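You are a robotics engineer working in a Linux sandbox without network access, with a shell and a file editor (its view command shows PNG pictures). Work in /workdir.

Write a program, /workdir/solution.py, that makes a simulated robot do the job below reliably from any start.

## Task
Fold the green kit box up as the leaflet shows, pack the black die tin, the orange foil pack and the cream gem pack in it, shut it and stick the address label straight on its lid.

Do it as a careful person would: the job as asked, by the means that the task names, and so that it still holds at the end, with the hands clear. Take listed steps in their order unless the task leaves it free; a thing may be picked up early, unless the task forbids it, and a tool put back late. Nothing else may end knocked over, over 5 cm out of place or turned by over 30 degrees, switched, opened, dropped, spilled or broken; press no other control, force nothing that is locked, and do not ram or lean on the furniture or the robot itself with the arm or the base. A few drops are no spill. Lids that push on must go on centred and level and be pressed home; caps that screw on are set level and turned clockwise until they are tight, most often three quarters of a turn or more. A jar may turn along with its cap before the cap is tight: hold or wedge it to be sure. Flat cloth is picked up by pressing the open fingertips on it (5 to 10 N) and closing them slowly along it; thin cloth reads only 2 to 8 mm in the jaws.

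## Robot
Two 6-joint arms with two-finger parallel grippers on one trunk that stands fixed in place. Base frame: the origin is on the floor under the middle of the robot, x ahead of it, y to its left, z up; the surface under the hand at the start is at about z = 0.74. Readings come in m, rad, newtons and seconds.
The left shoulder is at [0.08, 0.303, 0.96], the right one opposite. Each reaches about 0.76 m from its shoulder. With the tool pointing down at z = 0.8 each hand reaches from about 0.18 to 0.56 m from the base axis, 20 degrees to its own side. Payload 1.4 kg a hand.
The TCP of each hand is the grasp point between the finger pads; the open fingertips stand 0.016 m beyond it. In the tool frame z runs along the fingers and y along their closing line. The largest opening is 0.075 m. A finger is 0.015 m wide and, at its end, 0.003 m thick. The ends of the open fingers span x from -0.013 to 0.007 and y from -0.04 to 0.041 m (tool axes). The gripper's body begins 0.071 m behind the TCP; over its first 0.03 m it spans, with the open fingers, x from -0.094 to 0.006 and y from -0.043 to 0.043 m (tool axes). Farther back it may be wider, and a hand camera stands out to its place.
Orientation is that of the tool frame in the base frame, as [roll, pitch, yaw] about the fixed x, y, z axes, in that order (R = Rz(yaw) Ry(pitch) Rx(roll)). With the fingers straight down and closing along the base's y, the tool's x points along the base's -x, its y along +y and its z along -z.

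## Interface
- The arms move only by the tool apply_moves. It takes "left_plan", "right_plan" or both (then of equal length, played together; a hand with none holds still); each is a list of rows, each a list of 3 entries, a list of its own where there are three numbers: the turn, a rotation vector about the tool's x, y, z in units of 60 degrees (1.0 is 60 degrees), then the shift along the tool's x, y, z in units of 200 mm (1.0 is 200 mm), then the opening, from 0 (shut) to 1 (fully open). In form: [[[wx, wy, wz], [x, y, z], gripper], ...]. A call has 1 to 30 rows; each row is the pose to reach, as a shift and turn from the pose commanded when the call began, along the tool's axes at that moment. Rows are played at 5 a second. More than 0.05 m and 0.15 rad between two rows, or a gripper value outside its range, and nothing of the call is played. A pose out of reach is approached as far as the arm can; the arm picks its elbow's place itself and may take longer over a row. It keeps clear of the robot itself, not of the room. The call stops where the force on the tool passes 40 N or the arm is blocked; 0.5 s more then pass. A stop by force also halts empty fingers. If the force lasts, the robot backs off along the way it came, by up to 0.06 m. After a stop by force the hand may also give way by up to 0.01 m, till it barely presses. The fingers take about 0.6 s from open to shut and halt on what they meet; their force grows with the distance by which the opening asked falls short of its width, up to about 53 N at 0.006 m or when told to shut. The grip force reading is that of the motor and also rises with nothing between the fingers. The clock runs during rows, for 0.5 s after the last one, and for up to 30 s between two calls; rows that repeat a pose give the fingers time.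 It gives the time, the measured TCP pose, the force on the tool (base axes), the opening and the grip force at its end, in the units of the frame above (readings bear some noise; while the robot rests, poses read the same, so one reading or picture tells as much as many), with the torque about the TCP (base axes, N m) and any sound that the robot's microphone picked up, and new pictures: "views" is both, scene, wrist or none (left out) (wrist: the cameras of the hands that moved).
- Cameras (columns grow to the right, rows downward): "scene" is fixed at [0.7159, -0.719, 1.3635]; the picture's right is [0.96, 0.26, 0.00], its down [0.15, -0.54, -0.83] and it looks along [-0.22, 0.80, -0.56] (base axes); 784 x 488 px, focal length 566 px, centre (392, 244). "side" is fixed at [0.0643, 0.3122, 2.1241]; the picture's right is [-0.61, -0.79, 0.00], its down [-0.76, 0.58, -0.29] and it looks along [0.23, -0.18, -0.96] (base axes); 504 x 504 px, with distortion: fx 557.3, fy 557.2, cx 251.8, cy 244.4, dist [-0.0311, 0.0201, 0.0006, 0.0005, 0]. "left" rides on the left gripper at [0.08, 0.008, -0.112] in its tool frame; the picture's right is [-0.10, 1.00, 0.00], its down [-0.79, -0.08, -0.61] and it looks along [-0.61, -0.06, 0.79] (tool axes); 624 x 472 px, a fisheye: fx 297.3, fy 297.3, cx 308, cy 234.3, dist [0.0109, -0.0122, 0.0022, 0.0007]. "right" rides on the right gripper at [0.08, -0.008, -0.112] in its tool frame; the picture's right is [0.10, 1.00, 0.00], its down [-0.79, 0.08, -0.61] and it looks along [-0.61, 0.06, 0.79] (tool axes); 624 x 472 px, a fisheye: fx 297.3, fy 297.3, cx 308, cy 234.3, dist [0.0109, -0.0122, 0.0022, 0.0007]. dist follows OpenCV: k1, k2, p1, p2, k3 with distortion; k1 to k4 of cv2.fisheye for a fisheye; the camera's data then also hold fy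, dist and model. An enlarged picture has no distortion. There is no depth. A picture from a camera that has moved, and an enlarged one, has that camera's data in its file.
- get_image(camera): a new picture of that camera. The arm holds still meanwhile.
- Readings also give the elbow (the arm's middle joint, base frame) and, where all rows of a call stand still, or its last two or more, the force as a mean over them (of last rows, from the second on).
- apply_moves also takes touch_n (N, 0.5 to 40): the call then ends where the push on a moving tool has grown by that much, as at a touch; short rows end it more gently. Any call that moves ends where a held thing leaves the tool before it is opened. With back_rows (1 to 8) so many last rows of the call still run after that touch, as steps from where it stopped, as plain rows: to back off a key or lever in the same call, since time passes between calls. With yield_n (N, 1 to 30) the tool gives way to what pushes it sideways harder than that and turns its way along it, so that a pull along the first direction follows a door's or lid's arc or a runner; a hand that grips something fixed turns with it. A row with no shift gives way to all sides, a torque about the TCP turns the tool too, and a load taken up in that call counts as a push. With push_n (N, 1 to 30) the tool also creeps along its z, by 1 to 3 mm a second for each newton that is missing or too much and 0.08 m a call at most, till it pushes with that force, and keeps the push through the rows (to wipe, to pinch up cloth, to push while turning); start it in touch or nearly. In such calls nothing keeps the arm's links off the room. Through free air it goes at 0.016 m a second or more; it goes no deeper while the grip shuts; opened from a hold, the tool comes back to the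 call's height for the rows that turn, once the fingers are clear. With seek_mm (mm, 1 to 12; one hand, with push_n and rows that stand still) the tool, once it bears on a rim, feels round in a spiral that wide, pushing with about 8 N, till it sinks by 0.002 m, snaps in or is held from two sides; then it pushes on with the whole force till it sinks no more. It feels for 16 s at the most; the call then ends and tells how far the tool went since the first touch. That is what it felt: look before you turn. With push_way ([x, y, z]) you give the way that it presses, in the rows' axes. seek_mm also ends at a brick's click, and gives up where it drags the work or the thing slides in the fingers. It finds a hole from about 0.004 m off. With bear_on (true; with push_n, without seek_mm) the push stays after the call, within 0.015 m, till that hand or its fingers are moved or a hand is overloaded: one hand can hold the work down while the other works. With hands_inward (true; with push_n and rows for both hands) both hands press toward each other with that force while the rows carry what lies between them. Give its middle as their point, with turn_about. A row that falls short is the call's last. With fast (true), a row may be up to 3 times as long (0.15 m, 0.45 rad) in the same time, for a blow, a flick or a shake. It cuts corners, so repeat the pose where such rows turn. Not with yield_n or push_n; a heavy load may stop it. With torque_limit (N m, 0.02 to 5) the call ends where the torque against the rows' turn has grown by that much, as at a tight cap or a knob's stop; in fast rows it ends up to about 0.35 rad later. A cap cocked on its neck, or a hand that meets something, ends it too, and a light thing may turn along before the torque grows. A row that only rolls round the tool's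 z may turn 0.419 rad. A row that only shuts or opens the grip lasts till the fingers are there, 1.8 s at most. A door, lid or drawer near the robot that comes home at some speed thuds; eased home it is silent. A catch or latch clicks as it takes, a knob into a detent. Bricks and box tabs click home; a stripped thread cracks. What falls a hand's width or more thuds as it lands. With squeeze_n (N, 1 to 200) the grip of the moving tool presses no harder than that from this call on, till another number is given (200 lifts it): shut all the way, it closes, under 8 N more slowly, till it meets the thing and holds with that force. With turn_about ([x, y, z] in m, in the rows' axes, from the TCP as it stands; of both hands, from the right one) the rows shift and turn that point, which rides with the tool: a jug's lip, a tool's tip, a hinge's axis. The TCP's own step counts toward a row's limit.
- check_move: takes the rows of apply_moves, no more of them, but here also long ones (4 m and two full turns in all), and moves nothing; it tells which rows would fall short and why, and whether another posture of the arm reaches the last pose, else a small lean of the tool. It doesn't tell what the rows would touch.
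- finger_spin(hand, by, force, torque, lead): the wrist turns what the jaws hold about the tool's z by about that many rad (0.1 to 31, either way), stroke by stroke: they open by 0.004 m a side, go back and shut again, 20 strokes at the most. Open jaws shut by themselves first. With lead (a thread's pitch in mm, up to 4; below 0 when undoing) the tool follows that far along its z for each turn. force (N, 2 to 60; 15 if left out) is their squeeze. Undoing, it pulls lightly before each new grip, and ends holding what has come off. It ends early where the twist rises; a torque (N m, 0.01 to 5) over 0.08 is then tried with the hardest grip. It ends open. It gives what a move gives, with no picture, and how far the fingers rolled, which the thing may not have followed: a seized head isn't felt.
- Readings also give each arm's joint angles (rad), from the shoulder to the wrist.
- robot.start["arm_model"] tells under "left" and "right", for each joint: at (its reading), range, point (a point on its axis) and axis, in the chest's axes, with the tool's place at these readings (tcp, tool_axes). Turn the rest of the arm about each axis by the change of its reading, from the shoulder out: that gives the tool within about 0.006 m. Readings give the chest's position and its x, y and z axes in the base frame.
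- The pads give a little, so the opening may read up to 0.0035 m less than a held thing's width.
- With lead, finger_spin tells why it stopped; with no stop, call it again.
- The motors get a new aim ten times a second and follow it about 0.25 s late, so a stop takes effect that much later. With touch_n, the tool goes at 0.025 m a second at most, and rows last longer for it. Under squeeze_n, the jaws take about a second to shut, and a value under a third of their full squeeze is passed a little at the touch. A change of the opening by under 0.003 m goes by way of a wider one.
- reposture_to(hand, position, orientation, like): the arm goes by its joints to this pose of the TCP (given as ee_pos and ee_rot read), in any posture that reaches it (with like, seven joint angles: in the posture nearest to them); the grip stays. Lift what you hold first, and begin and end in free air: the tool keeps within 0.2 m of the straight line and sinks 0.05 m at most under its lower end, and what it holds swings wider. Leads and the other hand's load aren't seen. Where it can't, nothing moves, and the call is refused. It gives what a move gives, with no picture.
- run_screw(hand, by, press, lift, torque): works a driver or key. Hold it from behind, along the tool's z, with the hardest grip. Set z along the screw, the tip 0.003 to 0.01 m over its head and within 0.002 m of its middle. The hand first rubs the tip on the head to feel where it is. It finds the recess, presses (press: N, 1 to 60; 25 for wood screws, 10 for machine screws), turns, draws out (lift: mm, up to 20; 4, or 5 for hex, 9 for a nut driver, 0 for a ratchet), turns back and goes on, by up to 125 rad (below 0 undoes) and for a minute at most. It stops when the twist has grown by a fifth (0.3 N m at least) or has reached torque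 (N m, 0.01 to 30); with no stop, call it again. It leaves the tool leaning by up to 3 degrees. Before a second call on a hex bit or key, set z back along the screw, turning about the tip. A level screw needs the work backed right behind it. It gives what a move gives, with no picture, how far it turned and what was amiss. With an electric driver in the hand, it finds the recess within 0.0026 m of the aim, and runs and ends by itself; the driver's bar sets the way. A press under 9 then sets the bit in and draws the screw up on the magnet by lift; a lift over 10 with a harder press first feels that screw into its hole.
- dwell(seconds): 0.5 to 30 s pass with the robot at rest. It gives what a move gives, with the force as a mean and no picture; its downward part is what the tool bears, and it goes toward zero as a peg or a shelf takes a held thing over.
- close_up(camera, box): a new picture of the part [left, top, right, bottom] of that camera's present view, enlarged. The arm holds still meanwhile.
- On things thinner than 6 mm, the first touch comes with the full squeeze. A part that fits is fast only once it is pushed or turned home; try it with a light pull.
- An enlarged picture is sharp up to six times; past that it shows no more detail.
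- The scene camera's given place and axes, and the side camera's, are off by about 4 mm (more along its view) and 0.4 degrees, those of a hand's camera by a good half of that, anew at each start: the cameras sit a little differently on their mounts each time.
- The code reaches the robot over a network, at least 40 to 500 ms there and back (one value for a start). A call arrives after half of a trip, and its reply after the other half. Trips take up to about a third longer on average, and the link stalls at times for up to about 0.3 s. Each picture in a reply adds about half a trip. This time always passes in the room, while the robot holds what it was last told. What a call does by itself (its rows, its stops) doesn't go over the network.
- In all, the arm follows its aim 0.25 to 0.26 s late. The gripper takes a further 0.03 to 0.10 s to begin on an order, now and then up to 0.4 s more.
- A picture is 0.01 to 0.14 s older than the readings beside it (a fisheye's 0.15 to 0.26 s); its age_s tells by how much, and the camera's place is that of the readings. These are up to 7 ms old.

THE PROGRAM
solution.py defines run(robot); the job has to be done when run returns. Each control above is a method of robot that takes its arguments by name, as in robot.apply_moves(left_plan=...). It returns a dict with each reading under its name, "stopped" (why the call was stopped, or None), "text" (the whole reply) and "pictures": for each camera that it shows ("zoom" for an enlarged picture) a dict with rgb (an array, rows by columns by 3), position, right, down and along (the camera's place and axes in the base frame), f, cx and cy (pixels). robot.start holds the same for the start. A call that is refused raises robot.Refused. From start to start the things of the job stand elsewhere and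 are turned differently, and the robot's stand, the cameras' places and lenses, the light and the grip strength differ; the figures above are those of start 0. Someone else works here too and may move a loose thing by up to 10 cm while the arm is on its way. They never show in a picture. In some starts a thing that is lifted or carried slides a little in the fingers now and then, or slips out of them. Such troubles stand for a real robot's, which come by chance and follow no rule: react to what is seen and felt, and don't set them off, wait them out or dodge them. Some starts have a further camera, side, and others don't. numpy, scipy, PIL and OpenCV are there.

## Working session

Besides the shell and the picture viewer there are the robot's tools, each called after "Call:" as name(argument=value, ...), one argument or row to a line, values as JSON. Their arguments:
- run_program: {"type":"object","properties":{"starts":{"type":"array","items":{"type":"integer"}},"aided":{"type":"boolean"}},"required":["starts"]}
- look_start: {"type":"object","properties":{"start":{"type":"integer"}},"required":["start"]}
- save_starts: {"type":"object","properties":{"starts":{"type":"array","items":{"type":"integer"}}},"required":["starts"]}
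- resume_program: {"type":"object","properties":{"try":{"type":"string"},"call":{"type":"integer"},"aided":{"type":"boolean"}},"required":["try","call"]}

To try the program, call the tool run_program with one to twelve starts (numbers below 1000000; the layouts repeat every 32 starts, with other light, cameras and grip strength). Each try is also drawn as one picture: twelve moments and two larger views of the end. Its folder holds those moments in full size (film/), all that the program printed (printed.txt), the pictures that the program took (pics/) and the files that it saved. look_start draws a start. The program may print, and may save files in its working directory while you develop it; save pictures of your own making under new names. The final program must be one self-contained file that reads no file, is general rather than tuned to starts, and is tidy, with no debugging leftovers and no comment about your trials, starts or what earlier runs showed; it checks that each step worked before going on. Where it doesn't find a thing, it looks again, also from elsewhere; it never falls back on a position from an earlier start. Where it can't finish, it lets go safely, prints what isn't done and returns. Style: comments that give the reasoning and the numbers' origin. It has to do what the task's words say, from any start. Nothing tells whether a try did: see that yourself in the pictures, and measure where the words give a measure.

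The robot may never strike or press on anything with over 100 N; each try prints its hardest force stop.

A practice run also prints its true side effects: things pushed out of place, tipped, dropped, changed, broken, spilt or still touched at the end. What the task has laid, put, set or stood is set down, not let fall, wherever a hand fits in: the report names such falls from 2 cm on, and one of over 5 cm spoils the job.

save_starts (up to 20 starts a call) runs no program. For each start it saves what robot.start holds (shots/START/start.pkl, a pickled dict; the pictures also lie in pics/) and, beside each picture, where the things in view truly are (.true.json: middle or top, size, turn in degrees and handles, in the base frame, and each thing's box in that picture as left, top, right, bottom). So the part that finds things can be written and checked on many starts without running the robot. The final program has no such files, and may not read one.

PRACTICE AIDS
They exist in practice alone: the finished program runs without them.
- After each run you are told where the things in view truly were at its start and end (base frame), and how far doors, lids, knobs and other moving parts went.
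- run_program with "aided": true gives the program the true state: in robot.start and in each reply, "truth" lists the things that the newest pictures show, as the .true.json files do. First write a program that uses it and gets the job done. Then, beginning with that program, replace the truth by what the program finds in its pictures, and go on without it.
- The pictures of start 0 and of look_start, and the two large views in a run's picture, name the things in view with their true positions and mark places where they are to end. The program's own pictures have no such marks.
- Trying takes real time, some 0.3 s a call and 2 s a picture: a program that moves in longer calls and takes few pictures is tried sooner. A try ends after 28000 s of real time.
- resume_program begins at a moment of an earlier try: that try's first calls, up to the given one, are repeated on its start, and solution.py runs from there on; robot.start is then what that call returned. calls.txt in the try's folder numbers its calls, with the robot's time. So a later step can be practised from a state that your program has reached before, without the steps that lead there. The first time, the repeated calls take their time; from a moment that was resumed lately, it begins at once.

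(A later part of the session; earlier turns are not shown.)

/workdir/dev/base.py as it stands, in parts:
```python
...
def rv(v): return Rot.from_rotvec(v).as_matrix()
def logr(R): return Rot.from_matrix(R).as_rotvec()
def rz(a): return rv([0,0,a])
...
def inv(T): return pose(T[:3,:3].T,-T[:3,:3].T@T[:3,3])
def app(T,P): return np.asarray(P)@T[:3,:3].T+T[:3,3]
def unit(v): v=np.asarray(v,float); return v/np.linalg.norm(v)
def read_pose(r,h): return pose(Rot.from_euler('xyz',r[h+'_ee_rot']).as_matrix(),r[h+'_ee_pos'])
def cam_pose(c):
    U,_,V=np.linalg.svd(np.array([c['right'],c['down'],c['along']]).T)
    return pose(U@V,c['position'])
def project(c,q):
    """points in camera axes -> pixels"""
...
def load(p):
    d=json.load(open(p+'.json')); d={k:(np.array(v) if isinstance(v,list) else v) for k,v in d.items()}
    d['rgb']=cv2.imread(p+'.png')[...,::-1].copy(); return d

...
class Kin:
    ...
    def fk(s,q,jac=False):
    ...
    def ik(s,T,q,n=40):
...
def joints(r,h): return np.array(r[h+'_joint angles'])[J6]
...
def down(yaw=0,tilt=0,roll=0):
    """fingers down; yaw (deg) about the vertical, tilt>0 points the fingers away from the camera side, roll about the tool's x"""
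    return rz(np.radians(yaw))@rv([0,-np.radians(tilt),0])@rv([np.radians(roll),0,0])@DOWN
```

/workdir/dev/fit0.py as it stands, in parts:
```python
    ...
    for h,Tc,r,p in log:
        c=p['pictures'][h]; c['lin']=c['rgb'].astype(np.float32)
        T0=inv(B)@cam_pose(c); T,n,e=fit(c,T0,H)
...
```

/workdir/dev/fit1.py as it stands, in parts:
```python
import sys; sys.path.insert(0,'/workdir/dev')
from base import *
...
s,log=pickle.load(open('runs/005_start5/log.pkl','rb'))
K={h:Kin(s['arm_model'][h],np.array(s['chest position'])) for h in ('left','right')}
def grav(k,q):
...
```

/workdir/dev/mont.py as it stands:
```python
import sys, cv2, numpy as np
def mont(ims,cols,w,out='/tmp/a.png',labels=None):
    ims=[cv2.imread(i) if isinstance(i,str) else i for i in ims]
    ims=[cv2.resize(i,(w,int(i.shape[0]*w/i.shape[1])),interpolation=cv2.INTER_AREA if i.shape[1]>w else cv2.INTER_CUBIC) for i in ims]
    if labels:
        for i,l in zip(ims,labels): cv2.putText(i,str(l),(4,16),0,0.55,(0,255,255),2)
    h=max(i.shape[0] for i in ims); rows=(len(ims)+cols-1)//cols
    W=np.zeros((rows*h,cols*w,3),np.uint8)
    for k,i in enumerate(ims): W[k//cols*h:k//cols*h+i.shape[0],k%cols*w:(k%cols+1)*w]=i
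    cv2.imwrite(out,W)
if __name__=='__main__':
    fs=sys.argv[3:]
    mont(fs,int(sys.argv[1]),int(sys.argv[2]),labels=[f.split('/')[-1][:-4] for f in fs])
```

```bash
cd /workdir
cat > solution.py <<'EOF'
import sys,os
sys.path.insert(0,'/workdir/dev')
from base import *
def rows(C,Ts,g):
    out=[];P=C
    for T in Ts:
        D=inv(P)@T; w=logr(D[:3,:3]); n=int(max(1,np.ceil(max(np.linalg.norm(D[:3,3])/0.04,np.linalg.norm(w)/0.14))))
        for i in range(1,n+1):
            X=inv(C)@P@pose(rv(w*i/n),D[:3,3]*i/n)
            out.append([(logr(X[:3,:3])/np.radians(60)).tolist(),(X[:3,3]/0.2).tolist(),g])
        P=T
    return out
def run(robot):
    s=robot.start; log=[]
    c=s['pictures']['scene']; h='right'
    C=pose(down(0),[0.36,-0.3,0.93])
    r=robot.reposture_to(hand=h,position=C[:3,3].tolist(),orientation=Rot.from_matrix(C[:3,:3]).as_euler('xyz').tolist())
    for (x,y,z,yaw,tilt,roll,g) in [(0.42,-0.15,0.93,25,0,0,1),(0.42,-0.15,0.93,25,0,0,0),(0.42,-0.15,0.93,70,0,0,0),(0.42,-0.15,0.93,115,0,0,0),(0.42,-0.15,0.93,115,0,0,1),(0.42,-0.15,0.93,-65,0,0,1),(0.42,-0.15,0.93,-65,0,0,0.4)]:
        T=pose(down(yaw,tilt,roll),[x,y,z])
        r=robot.apply_moves(**{h+'_plan':rows(C,[T,T,T],g)}); C=T
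        M=read_pose(r,h)
        print(h,r['clock'],r['stopped'],'err mm',(M[:3,3]-T[:3,3])*1000,'deg',np.degrees(logr(M[:3,:3]@T[:3,:3].T)),r[h+'_width'],r[h+'_grip_force'])
        uv=project(c,app(inv(cam_pose(c)),app(M,[-0.02,0,-0.07])))
        p=robot.close_up(camera='scene',box=[int(uv[0]-120),int(uv[1]-80),int(uv[0]+120),int(uv[1]+90)])
        log.append((r,p))
    pickle.dump(log,open('log.pkl','wb'))
EOF
```

```text
(no output)
```

Call:
run_program(
  starts=[0],
)

```text
start 0: the program ran to its end; ended at 19 s after 15 calls; force stops 0; side effects: none; picture: runs/006_start0/film.png
truly, at the start (base frame, m): green kit box middle [0.503, 0.025, 0.741], turned 60.0 degrees; black die tin middle [0.539, 0.431, 0.757], turned -96.0 degrees; green kit box inside top [0.5, 0.027, 0.743], turned 60.0 degrees; orange foil pack middle [0.446, 0.447, 0.758], turned -100.0 degrees; cream gem pack middle [0.357, 0.462, 0.757], turned -103.0 degrees; address label middle [0.499, -0.299, 0.815], turned -83.0 degrees; green kit box right lid wing middle [0.393, 0.217, 0.741], turned to 0.0 degrees (shut 90.0, open 0.0); kit goods board middle [0.446, 0.447, 0.744], turned -100.0 degrees; green kit box tuck flap middle [0.259, 0.164, 0.741], turned to -0.0 degrees (shut 90.0, open 0.0); green kit box right back ear middle [0.482, 0.178, 0.741], turned to 0.0 degrees (shut 90.0, open 0.0); green kit box lid middle [0.338, 0.119, 0.741], turned to 0.0 degrees (shut 90.0, open 0.0); label feeder middle [0.537, -0.294, 0.777], turned -83.0 degrees; green kit box left inner wall middle [0.4, -0.156, 0.741], turned to 0.0 degrees (shut 90.0, open 0.0); green kit box back wall middle [0.419, 0.072, 0.741], turned to -0.0 degrees (shut 90.0, open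 0.0); green kit box left wall top middle [0.418, -0.124, 0.741], turned to 0.0 degrees (shut 90.0, open 0.0); green kit box right inner wall middle [0.606, 0.205, 0.741], turned to 0.0 degrees (shut 90.0, open 0.0)
truly, at the end (base frame, m): green kit box middle [0.503, 0.025, 0.741], turned 60.0 degrees; black die tin middle [0.539, 0.431, 0.757], turned -96.0 degrees; green kit box inside top [0.5, 0.027, 0.743], turned 60.0 degrees; orange foil pack middle [0.446, 0.447, 0.758], turned -100.0 degrees; cream gem pack middle [0.357, 0.462, 0.757], turned -103.0 degrees; address label middle [0.499, -0.299, 0.815], turned -83.0 degrees; green kit box left inner wall middle [0.4, -0.156, 0.741], turned to 0.0 degrees (shut 90.0, open 0.0); green kit box left wall top middle [0.418, -0.124, 0.741], turned to 0.0 degrees (shut 90.0, open 0.0); green kit box left outer wall middle [0.437, -0.091, 0.741], turned to 0.0 degrees (shut 90.0, open 0.0); green kit box left front ear middle [0.524, -0.129, 0.741], turned to -0.0 degrees (shut 90.0, open 0.0); green kit box left back ear middle [0.36, -0.035, 0.741], turned to 0.0 degrees (shut 90.0, open 0.0); label feeder middle [0.537, -0.294, 0.777], turned -83.0 degrees; green kit box right lid wing middle [0.393, 0.217, 0.741], turned to 0.0 degrees (shut 90.0, open 0.0); kit goods board middle [0.446, 0.447, 0.744], turned -100.0 degrees; green kit box front wall middle [0.586, -0.023, 0.741], turned to 0.0 degrees (shut 90.0, open 0.0); green kit box tuck flap middle [0.259, 0.164, 0.741], turned to -0.0 degrees (shut 90.0, open 0.0)
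truly, parts that move: green kit box right lid wing turns from 90 (shut) to 0 (open) degrees: 0 at the start, 0 to 0 on the way, 0 at the end; green kit box tuck flap turns from 90 (shut) to 0 (open) degrees: -0 at the start, -0 to -0 on the way, -0 at the end; green kit box right back ear turns from 90 (shut) to 0 (open) degrees: 0 at the start, 0 to 0 on the way, 0 at the end; green kit box lid turns from 90 (shut) to 0 (open) degrees: 0 at the start, 0 to 0 on the way, 0 at the end; green kit box left inner wall turns from 90 (shut) to 0 (open) degrees: 0 at the start, 0 to 0 on the way, 0 at the end; green kit box back wall turns from 90 (shut) to 0 (open) degrees: -0 at the start, -0 to -0 on the way, -0 at the end; green kit box left wall top turns from 90 (shut) to 0 (open) degrees: 0 at the start, 0 to 0 on the way, 0 at the end; green kit box right inner wall turns from 90 (shut) to 0 (open) degrees: 0 at the start, 0 to 0 on the way, 0 at the end
right 3.0 None err mm [ 2.3  1.8 -0.3] deg [ 0.1792 -0.1695 -0.2141] 0.075 0.1
right 4.9 None err mm [ 1.2  0.8 -1.9] deg [ 0.0212  0.0098 -0.0997] 0.0 40.5
right 7.3 None err mm [-0.5  0.  -1.9] deg [-0.0761  0.1251 -0.2945] 0.0 40.8
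right 9.8 None err mm [ 0.3 -0.5 -1.1] deg [-0.1349  0.2907 -0.2026] 0.0 40.9
right 11.6 None err mm [1.1 0.  0.6] deg [ 0.0143 -0.0308 -0.3172] 0.075 0.1
right 17.4 None err mm [-0.5  0.2  0.9] deg [-0.0388  0.0826  0.3364] 0.075 0.0
right 19.1 None err mm [-0.4 -0.1  0.8] deg [-0.0387  0.0826  0.2218] 0.0306 0.1
```

```bash
cd /workdir; python3 dev/mont.py 3 620 $(ls runs/006_start0/pics/*_zoom.png | sed -n '1,6p')
```

```text
(no output)
```

View /tmp/a.png

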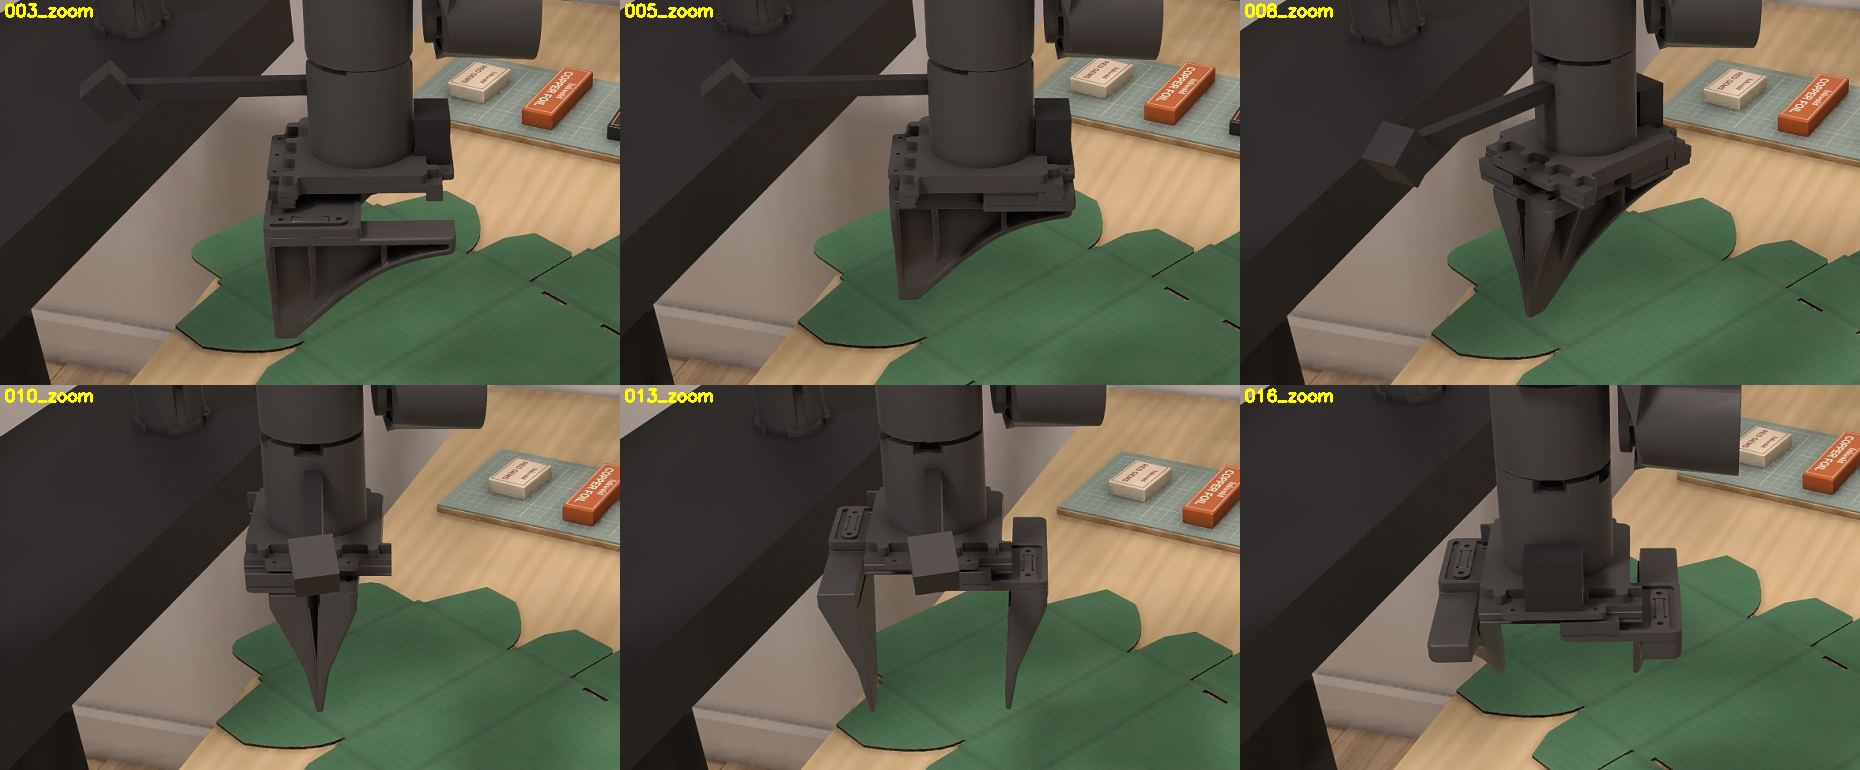

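```bash
cd /workdir; cat > /tmp/f.py <<'EOF'
import sys; sys.path.insert(0,'/workdir/dev')
from base import *
log=pickle.load(open('runs/006_start0/log.pkl','rb'))
out=[]
for k,plane in ((1,'xz'),(3,'yz'),(4,'yz')):
    r,p=log[k]; c=p['pictures']['zoom']; M=read_pose(r,'right')
    a=np.arange(-120,110,1/3.) if plane=='xz' else np.arange(-80,80,1/3.); z=np.arange(-150,30,1/3.); A,Z=np.meshgrid(a,z)
    P=np.stack([-A-20,0*A,Z] if plane=='xz' else [0*A+5,A,Z],-1)/1000
    uv=project(c,app(inv(cam_pose(c)),app(M,P))).astype(np.float32)
    im=cv2.remap(c['rgb'][...,::-1].copy(),uv[...,0],uv[...,1],cv2.INTER_CUBIC); im=np.clip(im*2.0,0,255).astype(np.uint8)
    for v in range(-140,110,20):
        x=int((v-a[0])*3); cv2.line(im,(x,0),(x,540),(0,255,255),1); cv2.putText(im,str(-v-20 if plane=='xz' else v),(x+2,535),0,0.4,(0,0,255))
        y=int((v-z[0])*3); cv2.line(im,(0,y),(700,y),(0,255,255),1); cv2.putText(im,str(v),(2,y-2),0,0.4,(0,0,255))
    out.append(im)
cv2.imwrite('/tmp/a.png',np.hstack(out))
EOF
python3 /tmp/f.py
```

```text
(no output)
```

View /tmp/a.png

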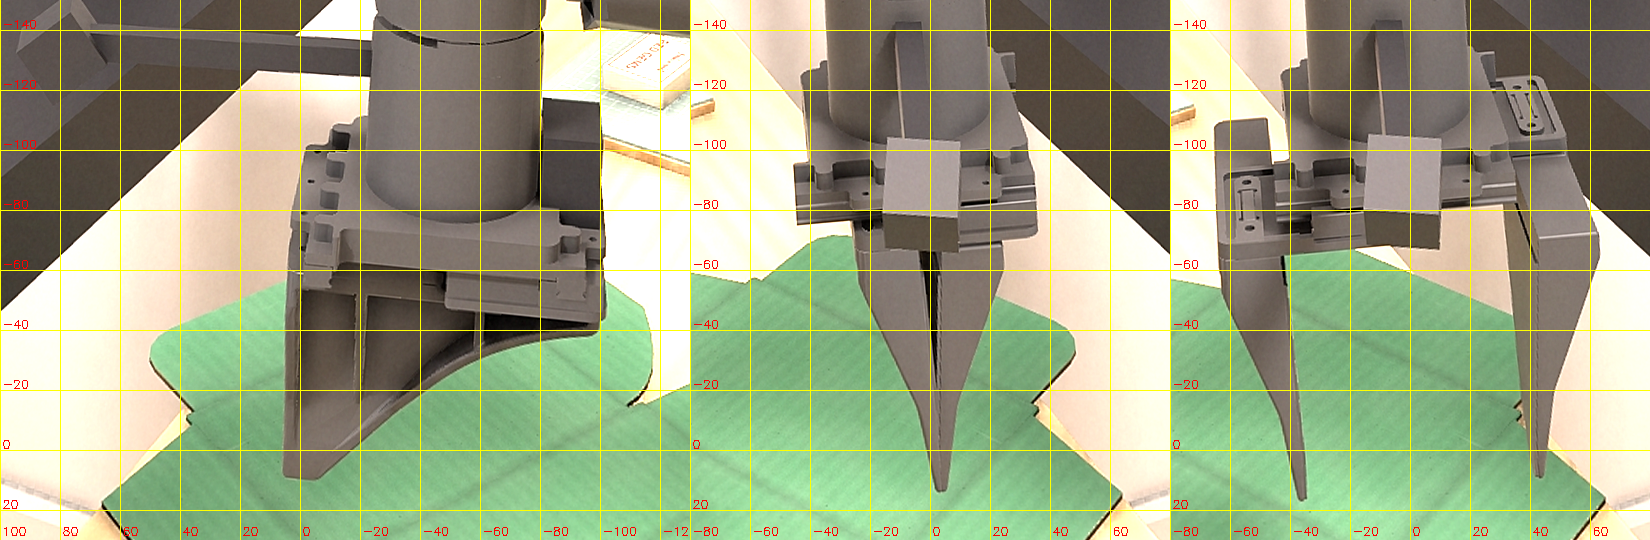

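```bash
cd /workdir
cat > dev/mot.py <<'EOF'
from base import *
def dT(x): return pose(rv(x[:3]),x[3:6])
def between(A,B,t): return pose(A[:3,:3]@rv(logr(A[:3,:3].T@B[:3,:3])*t),A[:3,3]+(B[:3,3]-A[:3,3])*t)
def gravity(k,q):
    T,J,P=k.fk(q,True); A=J[3:].T
    pts=[(P[1]+P[2])/2,P[2],(P[2]+P[3])/2,P[3],P[4],P[5],app(T,[-0.03,0,-0.09])]; m=[0.6,0.6,0.5,0.45,0.4,0.4,0.6]; first=[1,1,2,2,3,4,5]
    tau=np.zeros(6)
    for p,mm,f in zip(pts,m,first):
        tau[:f+1]+=(A[:f+1]*np.cross(p-P[:f+1],[0,0,-9.81*mm])).sum(1)
    return tau
class Hand:
    def __init__(s,name,start,model,chest):
        s.name=name; s.kin=Kin(model[name],chest); s.cal=np.zeros(30); s.update(start); s.cmd=s.read.copy(); s.qc=s.q.copy(); s.grip=min(1.0,start[name+'_width']/0.075)
    def update(s,r):
        s.read=read_pose(r,s.name); s.q=joints(r,s.name); s.width=r[s.name+'_width']; s.force=np.array(r[s.name+'_wrist_force'])
    def true_of(s,q):
        y=s.cal; tau=gravity(s.kin,q); P=s.kin.fk(q+y[:6]+y[12:18]*tau+y[18:24]*np.tanh(tau/0.1))
        return pose(None,s.kin.pt[0])@dT(y[24:30])@pose(None,-s.kin.pt[0])@P
    @property
    def pose(s): return s.true_of(s.q)@inv(s.kin.fk(s.q))@s.read
    @property
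    def aim(s): return s.true_of(s.qc)
    def solve(s,T,q):
        for _ in range(3):
            G=T@inv(s.true_of(q))@s.kin.fk(q); q,e=s.kin.ik(G,q)
        return G,q,e
class Rig:
    def __init__(s,robot,model=None,chest=None):
        s.robot=robot; st=robot.start; s.r=st
        model=model or st['arm_model']; chest=np.array(st['chest position']) if chest is None else chest
        s.L=Hand('left',st,model,chest); s.R=Hand('right',st,model,chest); s.hands=[s.L,s.R]
    def take(s,r):
        s.r=r
        for h in s.hands: h.update(r)
        return r
    def move(s,paths,step=0.04,turn=0.14,hold=0,**opt):
        """paths: {hand:[pose or (pose,grip)]}, equal lengths, true poses"""
        n=len(next(iter(paths.values()))); seq={h:[] for h in paths}; cur={h:(h.aim,h.grip) for h in paths}
        for i in range(n):
            nxt={h:(p[i] if isinstance(p[i],tuple) else (p[i],cur[h][1])) for h,p in paths.items()}
            k=int(max(1,*[np.ceil(max(np.linalg.norm(nxt[h][0][:3,3]-cur[h][0][:3,3])/step,np.linalg.norm(logr(cur[h][0][:3,:3].T@nxt[h][0][:3,:3]))/turn)-1e-6) for h in paths]))
            for h in paths: seq[h]+=[(between(cur[h][0],nxt[h][0],j/k),cur[h][1]+(nxt[h][1]-cur[h][1])*j/k) for j in range(1,k+1)]
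            cur=nxt
        sol={}
        for h in paths:
            seq[h]+=[seq[h][-1]]*hold; q=h.qc; sol[h]=[]
            for T,g in seq[h]:
                G,q,e=h.solve(T,q)
                if e>1e-3: raise RuntimeError(f'{h.name} cannot reach {T[:3,3]} {e} {q}')
                sol[h].append((G,q,g))
        n=len(sol[h])
        for a in range(0,n,30):
            plan={}
            for h in paths:
                plan[h.name+'_plan']=[[(logr((inv(h.cmd)@G)[:3,:3])/np.radians(60)).tolist(),((inv(h.cmd)@G)[:3,3]/0.2).tolist(),float(np.clip(g,0,1))] for G,q,g in sol[h][a:a+30]]
            r=s.take(s.robot.apply_moves(**plan,**opt))
            for h in paths: h.cmd,h.qc,h.grip=sol[h][a:a+30][-1]
            extra=[l for l in r['text'].split('\n') if not l.startswith(('left_','right_','chest','clock','truth')) and 'joints allow' not in l]
            if extra: print('   ',extra)
            if r['stopped'] or 'push_n' in opt or 'yield_n' in opt or 'out of reach' in r['text']:
                for h in paths: h.cmd=h.read.copy(); h.qc=h.q.copy()
                if r['stopped']: break
        return r
    def repost(s,h,T):
        G,q,e=h.solve(T,h.q)
        r=s.take(s.robot.reposture_to(hand=h.name,position=G[:3,3].tolist(),orientation=Rot.from_matrix(G[:3,:3]).as_euler('xyz').tolist()))
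        h.cmd=G; h.qc=q; return r
EOF
cat > dev/exp.py <<'EOF'
from mot import *
import os
rad=np.radians
def cal5(rig):
    d=np.radians
    rig.L.cal=np.r_[d([-0.63,0.12,0.12,0.69,-1.36,0.8]),d([-0.03,-0.01,-0.01]),[-0.0002,0.0019,-0.001],d([0,0.02,0.06,0.22,0.07,-0.02]),d([0,0,0,0.17,0.07,-0.17]),d([0.34,-0.82,0.02]),[0.0024,0.0013,-0.0008]]
    rig.R.cal=np.r_[d([-0.1,-0.65,0.45,-2.27,-1.58,-1.69]),d([-0.07,0.11,0.04]),[0.001,0.0008,0.002],d([0,0.04,0,0.16,-0.03,0]),d([0,-0.02,0.01,0.2,0.09,0.02]),d([-0.13,-0.24,0]),[-0.0061,-0.0021,-0.0002]]
def mkrig(robot):
    s=pickle.load(open('/workdir/shots/5/start.pkl','rb'))
    rig=Rig(robot,s['arm_model'],np.array(s['chest position'])); cal5(rig); return rig
B5=pose(rz(np.radians(-84)+0.0064),[0.387,0.028,0.740])
def angles(r):
    o={}
    for t in r.get('truth',[]):
        if 'now' in t: o[t['name'][14:]]=t['now']
        elif t['name']=='green kit box': o['box']=(t['centre'],t['yaw'],t['tilt'])
    return o
def snap(rig,cam='scene',at=(0.39,0.028,0.78),half=0.2):
    c=rig.robot.start['pictures'].get(cam) if 'pictures' in rig.robot.start and cam in rig.robot.start['pictures'] else pickle.load(open('/workdir/shots/5/start.pkl','rb'))['pictures'][cam]
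    q=app(inv(cam_pose(c)),at); uv=project(c,q); w=half/q[2]*c['f']; H,W=c['rgb'].shape[:2]; h=w*H/W
    r=rig.robot.close_up(camera=cam,box=[int(max(0,uv[0]-w)),int(max(0,uv[1]-h)),int(min(W,uv[0]+w)),int(min(H,uv[1]+h))])
    print('  snap',angles(r)); return r
def tip(B,p,R,pt=(0,0,16)):
    """tool pose with tool point pt (mm) at box point p (mm); R in world axes"""
    return pose(R,app(B,np.array(p)/1000)-R@(np.array(pt)/1000))
def rep(rig,h,B,msg='',pt=(0,0,16)):
    print(msg,h.name,'t',rig.r['clock'],'tip',(app(inv(B)@h.pose,np.array(pt)/1000)*1000).round(1),'aim',(app(inv(B)@h.aim,np.array(pt)/1000)*1000).round(1),'F',(B[:3,:3].T@h.force).round(1),'w',h.width,rig.r['stopped'])
EOF
cat > solution.py <<'EOF'
import sys
sys.path.insert(0,'/workdir/dev')
from exp import *
def run(robot):
    rig=mkrig(robot); L,R=rig.L,rig.R; B=B5
    RL=down(-30,10); RR=down(96,0)
    rig.repost(L,tip(B,(-50,30,120),RL))
    rig.repost(R,tip(B,(140,-137,120),RR))
    rig.move({L:[(tip(B,(-50,20,20),RL),0)]},hold=2); rep(rig,L,B)
    for z in (8,5,3,1,-1,-3,-6,-9):
        rig.move({L:[tip(B,(-50,20,z),RL)]},hold=2); rep(rig,L,B)
    rig.move({R:[(tip(B,(50,-138,40),RR),0),tip(B,(50,-138,10),RR)]},hold=2); rep(rig,R,B)
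    for z in (4,2,0,-2):
        rig.move({R:[tip(B,(50,-138,z),RR)]},hold=2); rep(rig,R,B)
    for y in (-134,-131,-128,-125):
        rig.move({R:[tip(B,(50,y,0),RR)]},hold=2); rep(rig,R,B)
    snap(rig)
    for a in (10,20,30,45):
        rig.move({R:[tip(B,(50,-61.5-64*np.cos(rad(a)),64*np.sin(rad(a))),RR)]},step=0.004,hold=2); rep(rig,R,B)
        snap(rig)
EOF
```

```text
(no output)
```

Call:
run_program(
  starts=[5],
  aided=true,
)

```text
start 5: the program ran to its end; ended at 44 s after 29 calls; force stops 0; side effects: kit box is still touched; picture: runs/007_start5/film.png
truly, at the start (base frame, m): green kit box middle [0.387, 0.028, 0.741], turned -84.0 degrees; black die tin middle [0.506, 0.355, 0.757], turned -84.0 degrees; green kit box inside top [0.391, 0.028, 0.743], turned -84.0 degrees; orange foil pack middle [0.411, 0.351, 0.758], turned -87.0 degrees; cream gem pack middle [0.321, 0.347, 0.757], turned -91.0 degrees; address label middle [0.447, -0.397, 0.815], turned -86.0 degrees; label feeder middle [0.485, -0.394, 0.777], turned -86.0 degrees; green kit box left inner wall middle [0.365, 0.235, 0.741], turned to 0.0 degrees (shut 90.0, open 0.0); green kit box left wall top middle [0.369, 0.198, 0.741], turned to 0.0 degrees (shut 90.0, open 0.0); green kit box left outer wall middle [0.373, 0.16, 0.741], turned to 0.0 degrees (shut 90.0, open 0.0); green kit box left front ear middle [0.28, 0.14, 0.741], turned to -0.0 degrees (shut 90.0, open 0.0); kit goods board middle [0.411, 0.351, 0.744], turned -87.0 degrees; green kit box left back ear middle [0.469, 0.16, 0.741], turned to 0.0 degrees (shut 90.0, open 0.0); green kit box right inner wall middle [0.409, -0.179, 0.741], turned to 0.0 degrees (shut 90.0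, open 0.0); green kit box front wall middle [0.292, 0.018, 0.741], turned to 0.0 degrees (shut 90.0, open 0.0); green kit box right wall top middle [0.405, -0.142, 0.741], turned to 0.0 degrees (shut 90.0, open 0.0)
truly, at the end (base frame, m): green kit box middle [0.387, 0.028, 0.741], turned -84.0 degrees; black die tin middle [0.506, 0.355, 0.757], turned -84.0 degrees; green kit box inside top [0.391, 0.028, 0.743], turned -84.0 degrees; orange foil pack middle [0.411, 0.351, 0.758], turned -87.0 degrees; cream gem pack middle [0.321, 0.347, 0.757], turned -91.0 degrees; address label middle [0.447, -0.397, 0.815], turned -86.0 degrees; green kit box front wall middle [0.292, 0.018, 0.742], turned to 0.9 degrees (shut 90.0, open 0.0); green kit box left outer wall middle [0.373, 0.16, 0.741], turned to 0.0 degrees (shut 90.0, open 0.0); green kit box right front ear middle [0.306, -0.104, 0.742], turned to -0.0 degrees (shut 90.0, open 0.0); green kit box back wall middle [0.483, 0.038, 0.741], turned to 0.0 degrees (shut 90.0, open 0.0); green kit box left back ear middle [0.469, 0.16, 0.742], turned to 0.0 degrees (shut 90.0, open 0.0); green kit box left wall top middle [0.369, 0.198, 0.742], turned to -0.0 degrees (shut 90.0, open 0.0); green kit box left front ear middle [0.28, 0.14, 0.742], turned to 0.0 degrees (shut 90.0, open 0.0); green kit box right outer wall middle [0.401, -0.104, 0.741], turned to 0.0 degrees (shut 90.0, open 0.0); green kit box left inner wall middle [0.365, 0.235, 0.742], turned to -0.0 degrees (shut 90.0, open 0.0); green kit box right wall top middle [0.405, -0.142, 0.742], turned to -0.0 degrees (shut 90.0, open 0.0)
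truly, parts that move: green kit box left inner wall turns from 90 (shut) to 0 (open) degrees: 0 at the start, 0 to 0 on the way, -0 at the end; green kit box left wall top turns from 90 (shut) to 0 (open) degrees: 0 at the start, 0 to 0 on the way, -0 at the end; green kit box left outer wall turns from 90 (shut) to 0 (open) degrees: 0 at the start, 0 to 0 on the way, 0 at the end; green kit box left front ear turns from 90 (shut) to 0 (open) degrees: -0 at the start, -0 to -0 on the way, 0 at the end; green kit box left back ear turns from 90 (shut) to 0 (open) degrees: 0 at the start, 0 to 0 on the way, 0 at the end; green kit box right inner wall turns from 90 (shut) to 0 (open) degrees: 0 at the start, 0 to 0 on the way, 0 at the end; green kit box front wall turns from 90 (shut) to 0 (open) degrees: 0 at the start, 0 to 1 on the way, 0.9 at the end; green kit box right wall top turns from 90 (shut) to 0 (open) degrees: 0 at the start, 0 to 0 on the way, -0 at the end
ne
 right t 24.9 tip [  49.6 -137.7    0.9] aim [  50. -138.    0.] F [ 0.9 -0.7  0.9] w 0.0 None
 right t 26.5 tip [  50.  -137.5   -0.7] aim [  50. -138.   -2.] F [ 2.1 -2.5  3.1] w 0.0 None
 right t 28.0 tip [  50.  -134.3    0.4] aim [  50. -134.   -0.] F [ 1.  -1.1  1.4] w 0.0 None
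 right t 29.6 tip [  50.1 -132.7    0.2] aim [  50. -131.   -0.] F [ 1.6 -2.9  2. ] w 0.0 None
 right t 31.2 tip [  50.  -132.1    0.5] aim [  50. -128.   -0.] F [ 2.2 -4.6  0.8] w 0.0 None
 right t 32.8 tip [  50.  -131.7    0.6] aim [  50. -125.   -0.] F [ 0.6 -5.5  1.7] w 0.0 None
  snap {'box': ([0.387, 0.028, 0.741], -84.0, 0), 'front wall': 0.3, 'right front ear': -0.0, 'left outer wall': 0.0, 'back wall': 0.0, 'left back ear': 0.0, 'left wall top': -0.0, 'left front ear': 0.0, 'right outer wall': 0.0, 'left inner wall': -0.0, 'right wall top': -0.0}
 right t 35.4 tip [  48.8 -126.8    9.8] aim [  50.  -124.5   11.1] F [ 0.7 -0.4 -0.2] w 0.0 None
  snap {'box': ([0.387, 0.028, 0.741], -84.0, 0), 'front wall': 1.0, 'right front ear': -0.0, 'left outer wall': 0.0, 'back wall': 0.0, 'left back ear': 0.0, 'left wall top': -0.0, 'left front ear': 0.0, 'right outer wall': 0.0, 'left inner wall': -0.0, 'right wall top': -0.0}
 right t 38.2 tip [  48.3 -124.    19. ] aim [  50.  -121.6   21.9] F [-1.8  1.  -2. ] w 0.0 None
  snap {'box': ([0.387, 0.028, 0.741], -84.0, 0), 'front wall': 1.0, 'left outer wall': 0.0, 'right front ear': -0.0, 'back wall': 0.0, 'left back ear': 0.0, 'left wall top': -0.0, 'left front ear': 0.0, 'right outer wall': 0.0, 'left inner wall': -0.0, 'right wall top': -0.0}
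 right t 40.9 tip [  48.3 -118.8   29.4] aim [  50.  -116.9   32. ] F [ 0.4 -0.4 -2.4] w 0.0 None
  snap {'box': ([0.387, 0.028, 0.741], -84.0, 0), 'front wall': 0.9, 'left outer wall': 0.0, 'right front ear': -0.0, 'back wall': 0.0, 'left back ear': 0.0, 'left wall top': -0.0, 'left front ear': 0.0, 'right outer wall': 0.0, 'left inner wall': -0.0, 'right wall top': -0.0}
    ['right hand out of reach, approached as far as the arm can: row 2 (row 2: the arm would meet the other arm; short by 0.005 m and 0.0 rad)']
 right t 42.9 tip [  47.9 -117.3   30.6] aim [  47.9 -117.2   30.9] F [ 0.3 -0.8 -1.3] w 0.0 None
  snap {'box': ([0.387, 0.028, 0.741], -84.0, 0), 'front wall': 0.9, 'left outer wall': 0.0, 'right front ear': -0.0, 'back wall': 0.0, 'left back ear': 0.0, 'left wall top': -0.0, 'left front ear': 0.0, 'right outer wall': 0.0, 'left inner wall': -0.0, 'right wall top': -0.0}
```

```bash
cd /workdir; head -16 runs/007_start5/printed.txt; python3 dev/mont.py 2 780 $(ls runs/007_start5/pics/*_zoom.png | sed -n '1p;5p') runs/007_start5/film/11*
```

```text
 left t 5.2 tip [-50.3  18.9  20.3] aim [-50.  20.  20.] F [ 0.1 -0.8  1.3] w 0.0 None
 left t 6.8 tip [-50.7  19.    9.1] aim [-50.  20.   8.] F [-1.6 -0.9  1.3] w 0.0 None
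 left t 8.3 tip [-50.9  18.9   6.3] aim [-50.  20.   5.] F [0.6 0.  1.6] w 0.0 None
 left t 10.0 tip [-50.8  18.7   4.4] aim [-50.  20.   3.] F [-1.3 -1.   2.6] w 0.0 None
 left t 11.5 tip [-50.5  18.4   4. ] aim [-50.  20.   1.] F [-2.3 -2.9  6.4] w 0.0 None
 left t 13.1 tip [-50.7  18.1   3.6] aim [-50.  20.  -1.] F [ 0.3  1.7 10.4] w 0.0 None
 left t 14.7 tip [-50.6  17.8   3.2] aim [-50.  20.  -3.] F [-3.9 -2.3 11.8] w 0.0 None
 left t 16.2 tip [-50.7  17.9   2.5] aim [-50.  20.  -6.] F [-1.9  0.  17.4] w 0.0 None
 left t 17.8 tip [-51.5  18.1   2.1] aim [-50.  20.  -9.] F [ 0.6  0.4 22.5] w 0.0 None
 right t 20.2 tip [  50.5 -137.7   10.7] aim [  50. -138.   10.] F [ 1.1 -0.3  1.6] w 0.0 None
 right t 21.8 tip [  50.1 -137.7    4.5] aim [  50. -138.    4.] F [ 0.2 -0.3  1.4] w 0.0 None
 right t 23.3 tip [  50.  -137.6    2.7] aim [  50. -138.    2.] F [ 0.3 -0.8  2.2] w 0.0 None
 right t 24.9 tip [  49.6 -137.7    0.9] aim [  50. -138.    0.] F [ 0.9 -0.7  0.9] w 0.0 None
 right t 26.5 tip [  50.  -137.5   -0.7] aim [  50. -138.   -2.] F [ 2.1 -2.5  3.1] w 0.0 None
 right t 28.0 tip [  50.  -134.3    0.4] aim [  50. -134.   -0.] F [ 1.  -1.1  1.4] w 0.0 None
 right t 29.6 tip [  50.1 -132.7    0.2] aim [  50. -131.   -0.] F [ 1.6 -2.9  2. ] w 0.0 None
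```

View /tmp/a.png

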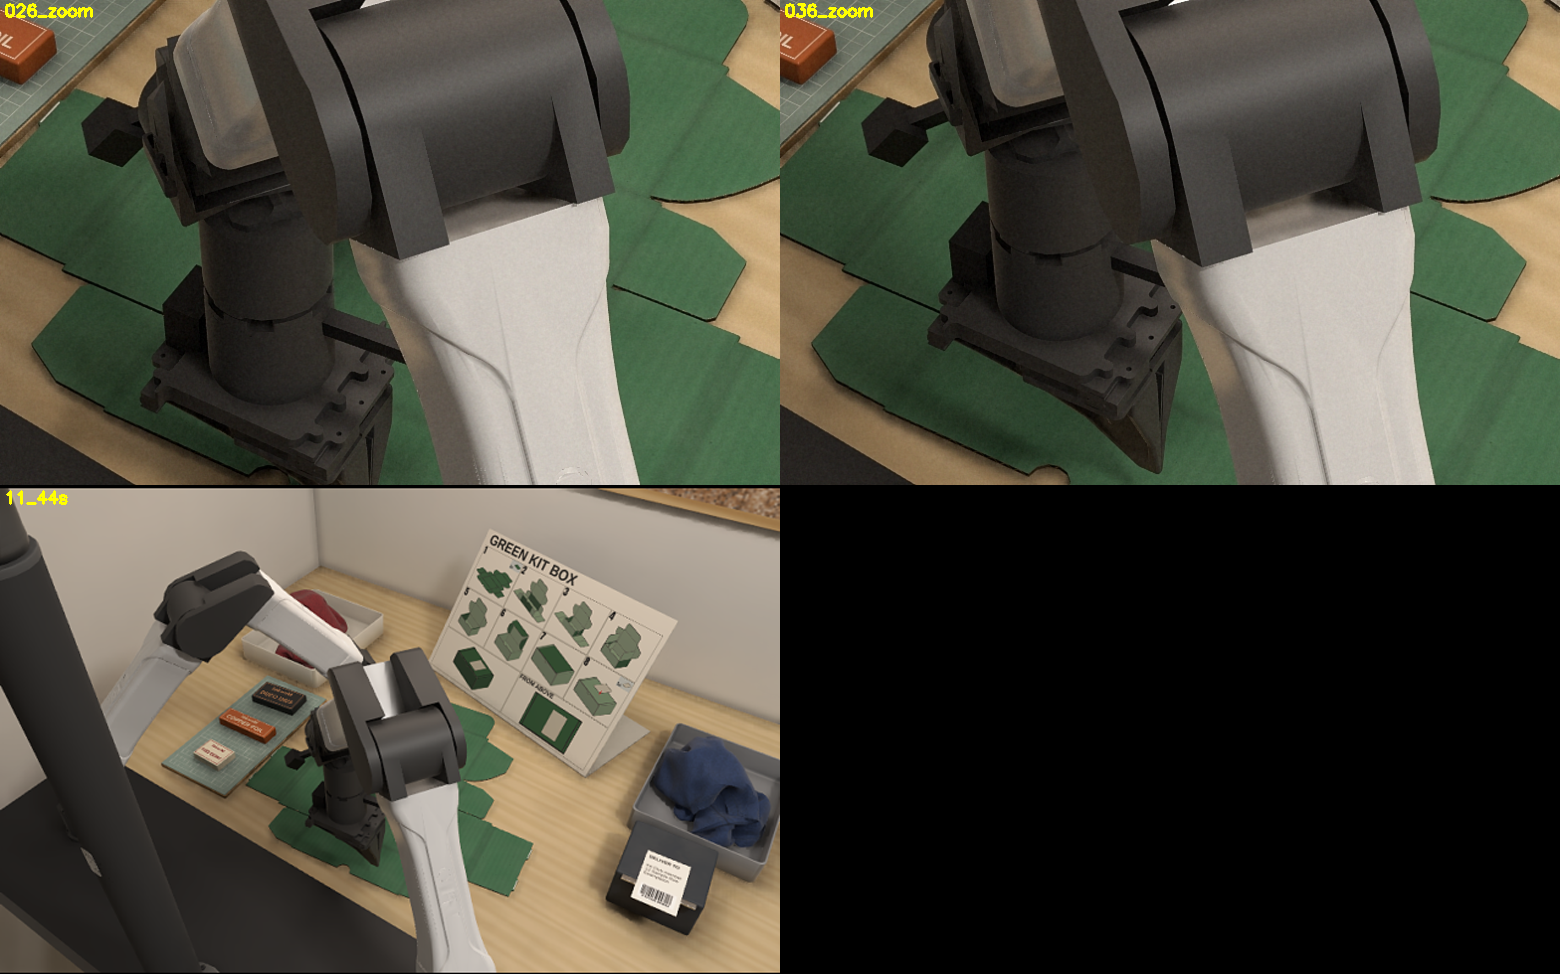

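```bash
cd /workdir; cat >> dev/exp.py <<'EOF'
def ori(z,x):
    z=unit(z); x=unit(np.array(x,float)-z*(z@x)); return np.array([x,np.cross(z,x),z]).T
def P(B,p,z,x,pt=(0,0,16)): return tip(B,p,B[:3,:3]@ori(z,x),pt)
def sd(a): return np.sin(rad(a))
def cd(a): return np.cos(rad(a))
def ang(rig,*names,cam='side'):
    r=rig.robot.get_image(camera=cam); a=angles(r); print('  ang',{k:v for k,v in a.items() if k=='box' or abs(v)>0.25})
EOF
cat > solution.py <<'EOF'
import sys
sys.path.insert(0,'/workdir/dev')
from exp import *
def run(robot):
    rig=mkrig(robot); L,R=rig.L,rig.R; B=B5
    zL=(0.5,0.2,-1); xL=(-1,-0.5,0)
    rig.repost(L,P(B,(-60,0,120),zL,xL))
    z=(-1,0,-1); x=(0,-1,0); pt=(0,-37.5,16)
    print(ori(z,x))
    rig.repost(R,P(B,(170,-95,100),z,x,pt))
    rig.move({L:[(P(B,(-60,0,20),zL,xL),0),P(B,(-60,0,-6),zL,xL)],R:[P(B,(160,-95,40),z,x,pt),P(B,(160,-95,10),z,x,pt)]},hold=2); rep(rig,L,B); rep(rig,R,B,pt=pt)
    for zz in (3,1,-1,-3):
        rig.move({R:[P(B,(160,-95,zz),z,x,pt)]},hold=1); rep(rig,R,B,pt=pt)
    for xx in (154,150,146,142):
        rig.move({R:[P(B,(xx,-95,0),z,x,pt)]},hold=1); rep(rig,R,B,pt=pt)
    ang(rig,cam='right')
    for a in (5,10,20,30):
        rig.move({R:[P(B,(95+47*cd(a),-95,57*sd(a)),z,x,pt)]},step=0.004,hold=1); rep(rig,R,B,pt=pt)
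        ang(rig,cam='right')
EOF
```

```text
(no output)
```

Call:
run_program(
  starts=[5],
  aided=true,
)

```text
start 5: the program ran to its end; ended at 26 s after 20 calls; force stops 1, the hardest at 40 N; side effects: kit box is still touched; picture: runs/008_start5/film.png
truly, at the start (base frame, m): green kit box middle [0.387, 0.028, 0.741], turned -84.0 degrees; black die tin middle [0.506, 0.355, 0.757], turned -84.0 degrees; green kit box inside top [0.391, 0.028, 0.743], turned -84.0 degrees; orange foil pack middle [0.411, 0.351, 0.758], turned -87.0 degrees; cream gem pack middle [0.321, 0.347, 0.757], turned -91.0 degrees; address label middle [0.447, -0.397, 0.815], turned -86.0 degrees; label feeder middle [0.485, -0.394, 0.777], turned -86.0 degrees; green kit box left inner wall middle [0.365, 0.235, 0.741], turned to 0.0 degrees (shut 90.0, open 0.0); green kit box left wall top middle [0.369, 0.198, 0.741], turned to 0.0 degrees (shut 90.0, open 0.0); green kit box left outer wall middle [0.373, 0.16, 0.741], turned to 0.0 degrees (shut 90.0, open 0.0); green kit box left front ear middle [0.28, 0.14, 0.741], turned to -0.0 degrees (shut 90.0, open 0.0); kit goods board middle [0.411, 0.351, 0.744], turned -87.0 degrees; green kit box left back ear middle [0.469, 0.16, 0.741], turned to 0.0 degrees (shut 90.0, open 0.0); green kit box right inner wall middle [0.409, -0.179, 0.741], turned to 0.0 degrees (shut 90.0, open 0.0); green kit box front wall middle [0.292, 0.018, 0.741], turned to 0.0 degrees (shut 90.0, open 0.0); green kit box right wall top middle [0.405, -0.142, 0.741], turned to 0.0 degrees (shut 90.0, open 0.0)
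truly, at the end (base frame, m): green kit box middle [0.384, 0.03, 0.741], turned -87.0 degrees; black die tin middle [0.506, 0.355, 0.757], turned -84.0 degrees; green kit box inside top [0.388, 0.03, 0.743], turned -87.0 degrees; orange foil pack middle [0.411, 0.351, 0.758], turned -87.0 degrees; cream gem pack middle [0.321, 0.347, 0.757], turned -91.0 degrees; address label middle [0.447, -0.397, 0.815], turned -86.0 degrees; green kit box right front ear middle [0.296, -0.097, 0.742], turned to -0.0 degrees (shut 90.0, open 0.0); green kit box left outer wall middle [0.378, 0.163, 0.742], turned to 0.0 degrees (shut 90.0, open 0.0); green kit box right outer wall middle [0.391, -0.103, 0.741], turned to -0.0 degrees (shut 90.0, open 0.0); green kit box left wall top middle [0.377, 0.201, 0.742], turned to -0.0 degrees (shut 90.0, open 0.0); green kit box left front ear middle [0.284, 0.148, 0.742], turned to 0.0 degrees (shut 90.0, open 0.0); green kit box right wall top middle [0.392, -0.141, 0.741], turned to -0.0 degrees (shut 90.0, open 0.0); green kit box front wall middle [0.289, 0.026, 0.742], turned to 0.0 degrees (shut 90.0, open 0.0); green kit box left back ear middle [0.473, 0.157, 0.742], turned to 0.0 degrees (shut 90.0, open 0.0); green kit box back wall middle [0.481, 0.035, 0.741], turned to 0.0 degrees (shut 90.0, open 0.0); green kit box right inner wall middle [0.394, -0.178, 0.741], turned to -0.0 degrees (shut 90.0, open 0.0)
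truly, parts that move: green kit box left inner wall turns from 90 (shut) to 0 (open) degrees: 0 at the start, 0 to 0 on the way, 0 at the end; green kit box left wall top turns from 90 (shut) to 0 (open) degrees: 0 at the start, 0 to 0 on the way, -0 at the end; green kit box left outer wall turns from 90 (shut) to 0 (open) degrees: 0 at the start, 0 to 0 on the way, 0 at the end; green kit box left front ear turns from 90 (shut) to 0 (open) degrees: -0 at the start, -0 to -0 on the way, 0 at the end; green kit box left back ear turns from 90 (shut) to 0 (open) degrees: 0 at the start, 0 to 0 on the way, 0 at the end; green kit box right inner wall turns from 90 (shut) to 0 (open) degrees: 0 at the start, 0 to 0 on the way, -0 at the end; green kit box front wall turns from 90 (shut) to 0 (open) degrees: 0 at the start, 0 to 0 on the way, 0 at the end; green kit box right wall top turns from 90 (shut) to 0 (open) degrees: 0 at the start, 0 to 0 on the way, -0 at the end
nd): the force on the tool passed its limit at 40 N (the readings are from after the stop); the commanded pose is now the measured one']
 left t 4.8 tip [-59.3  -1.5   7.2] aim [-59.3  -1.9   7.1] F [1.4 0.6 0. ] w 0.0 stopped in row 6 (left hand): the force on the tool passed its limit at 40 N (the readings are from after the stop); the commanded pose is now the measured one
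 right t 4.8 tip [160.7 -95.6  21.7] aim [160.9 -95.7  21.8] F [-0.2  0.  -1.6] w 0.075 stopped in row 6 (left hand): the force on the tool passed its limit at 40 N (the readings are from after the stop); the commanded pose is now the measured one
    ['stops so far: 1, the hardest at 40 N']
 right t 6.2 tip [161.  -94.8   4.3] aim [160. -95.   3.] F [-0.4 -1.7  2.1] w 0.075 None
    ['stops so far: 1, the hardest at 40 N']
 right t 7.6 tip [161.1 -95.3   2.8] aim [160. -95.   1.] F [-0.9  0.3  0.9] w 0.075 None
    ['stops so far: 1, the hardest at 40 N']
 right t 8.9 tip [161.2 -95.3   1.7] aim [160. -95.  -1.] F [-0.5 -0.   3.4] w 0.075 None
    ['stops so far: 1, the hardest at 40 N']
 right t 10.3 tip [160.1 -95.9   1.6] aim [160. -95.  -3.] F [ 1.1 -0.5  5.6] w 0.0747 None
    ['stops so far: 1, the hardest at 40 N']
 right t 11.7 tip [154.2 -96.1   2. ] aim [154. -95.   0.] F [2.4 1.5 1.9] w 0.075 None
    ['stops so far: 1, the hardest at 40 N']
 right t 13.0 tip [151.8 -96.    2. ] aim [150. -95.   0.] F [5.9 1.6 6.6] w 0.075 None
    ['stops so far: 1, the hardest at 40 N']
 right t 14.4 tip [147.1 -95.6   1.9] aim [146. -95.   0.] F [1.6 0.  3.2] w 0.075 None
    ['stops so far: 1, the hardest at 40 N']
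 right t 15.8 tip [143.1 -95.9   1.8] aim [142. -95.   0.] F [ 1.7 -2.   4.7] w 0.075 None
  ang {'box': ([0.385, 0.03, 0.741], -87.0, 0)}
    ['stops so far: 1, the hardest at 40 N']
 right t 18.0 tip [142.8 -95.6   3.3] aim [141.8 -95.    5. ] F [ 0.4  2.2 -2.3] w 0.075 None
  ang {'box': ([0.384, 0.03, 0.741], -87.0, 0)}
    ['stops so far: 1, the hardest at 40 N']
 right t 20.3 tip [141.4 -94.2   8.4] aim [141.3 -95.    9.9] F [ 0.4  0.3 -2.5] w 0.075 None
  ang {'box': ([0.384, 0.03, 0.741], -87.0, 0)}
    ['stops so far: 1, the hardest at 40 N']
 right t 22.7 tip [138.1 -94.4  17.8] aim [139.2 -95.   19.5] F [ 0.7  0.  -2.1] w 0.075 None
  ang {'box': ([0.384, 0.03, 0.741], -87.0, 0)}
    ['stops so far: 1, the hardest at 40 N']
 right t 25.1 tip [136.1 -94.9  27. ] aim [135.7 -95.   28.5] F [ 0.8  0.9 -1.9] w 0.075 None
  ang {'box': ([0.384, 0.03, 0.741], -87.0, 0)}
```

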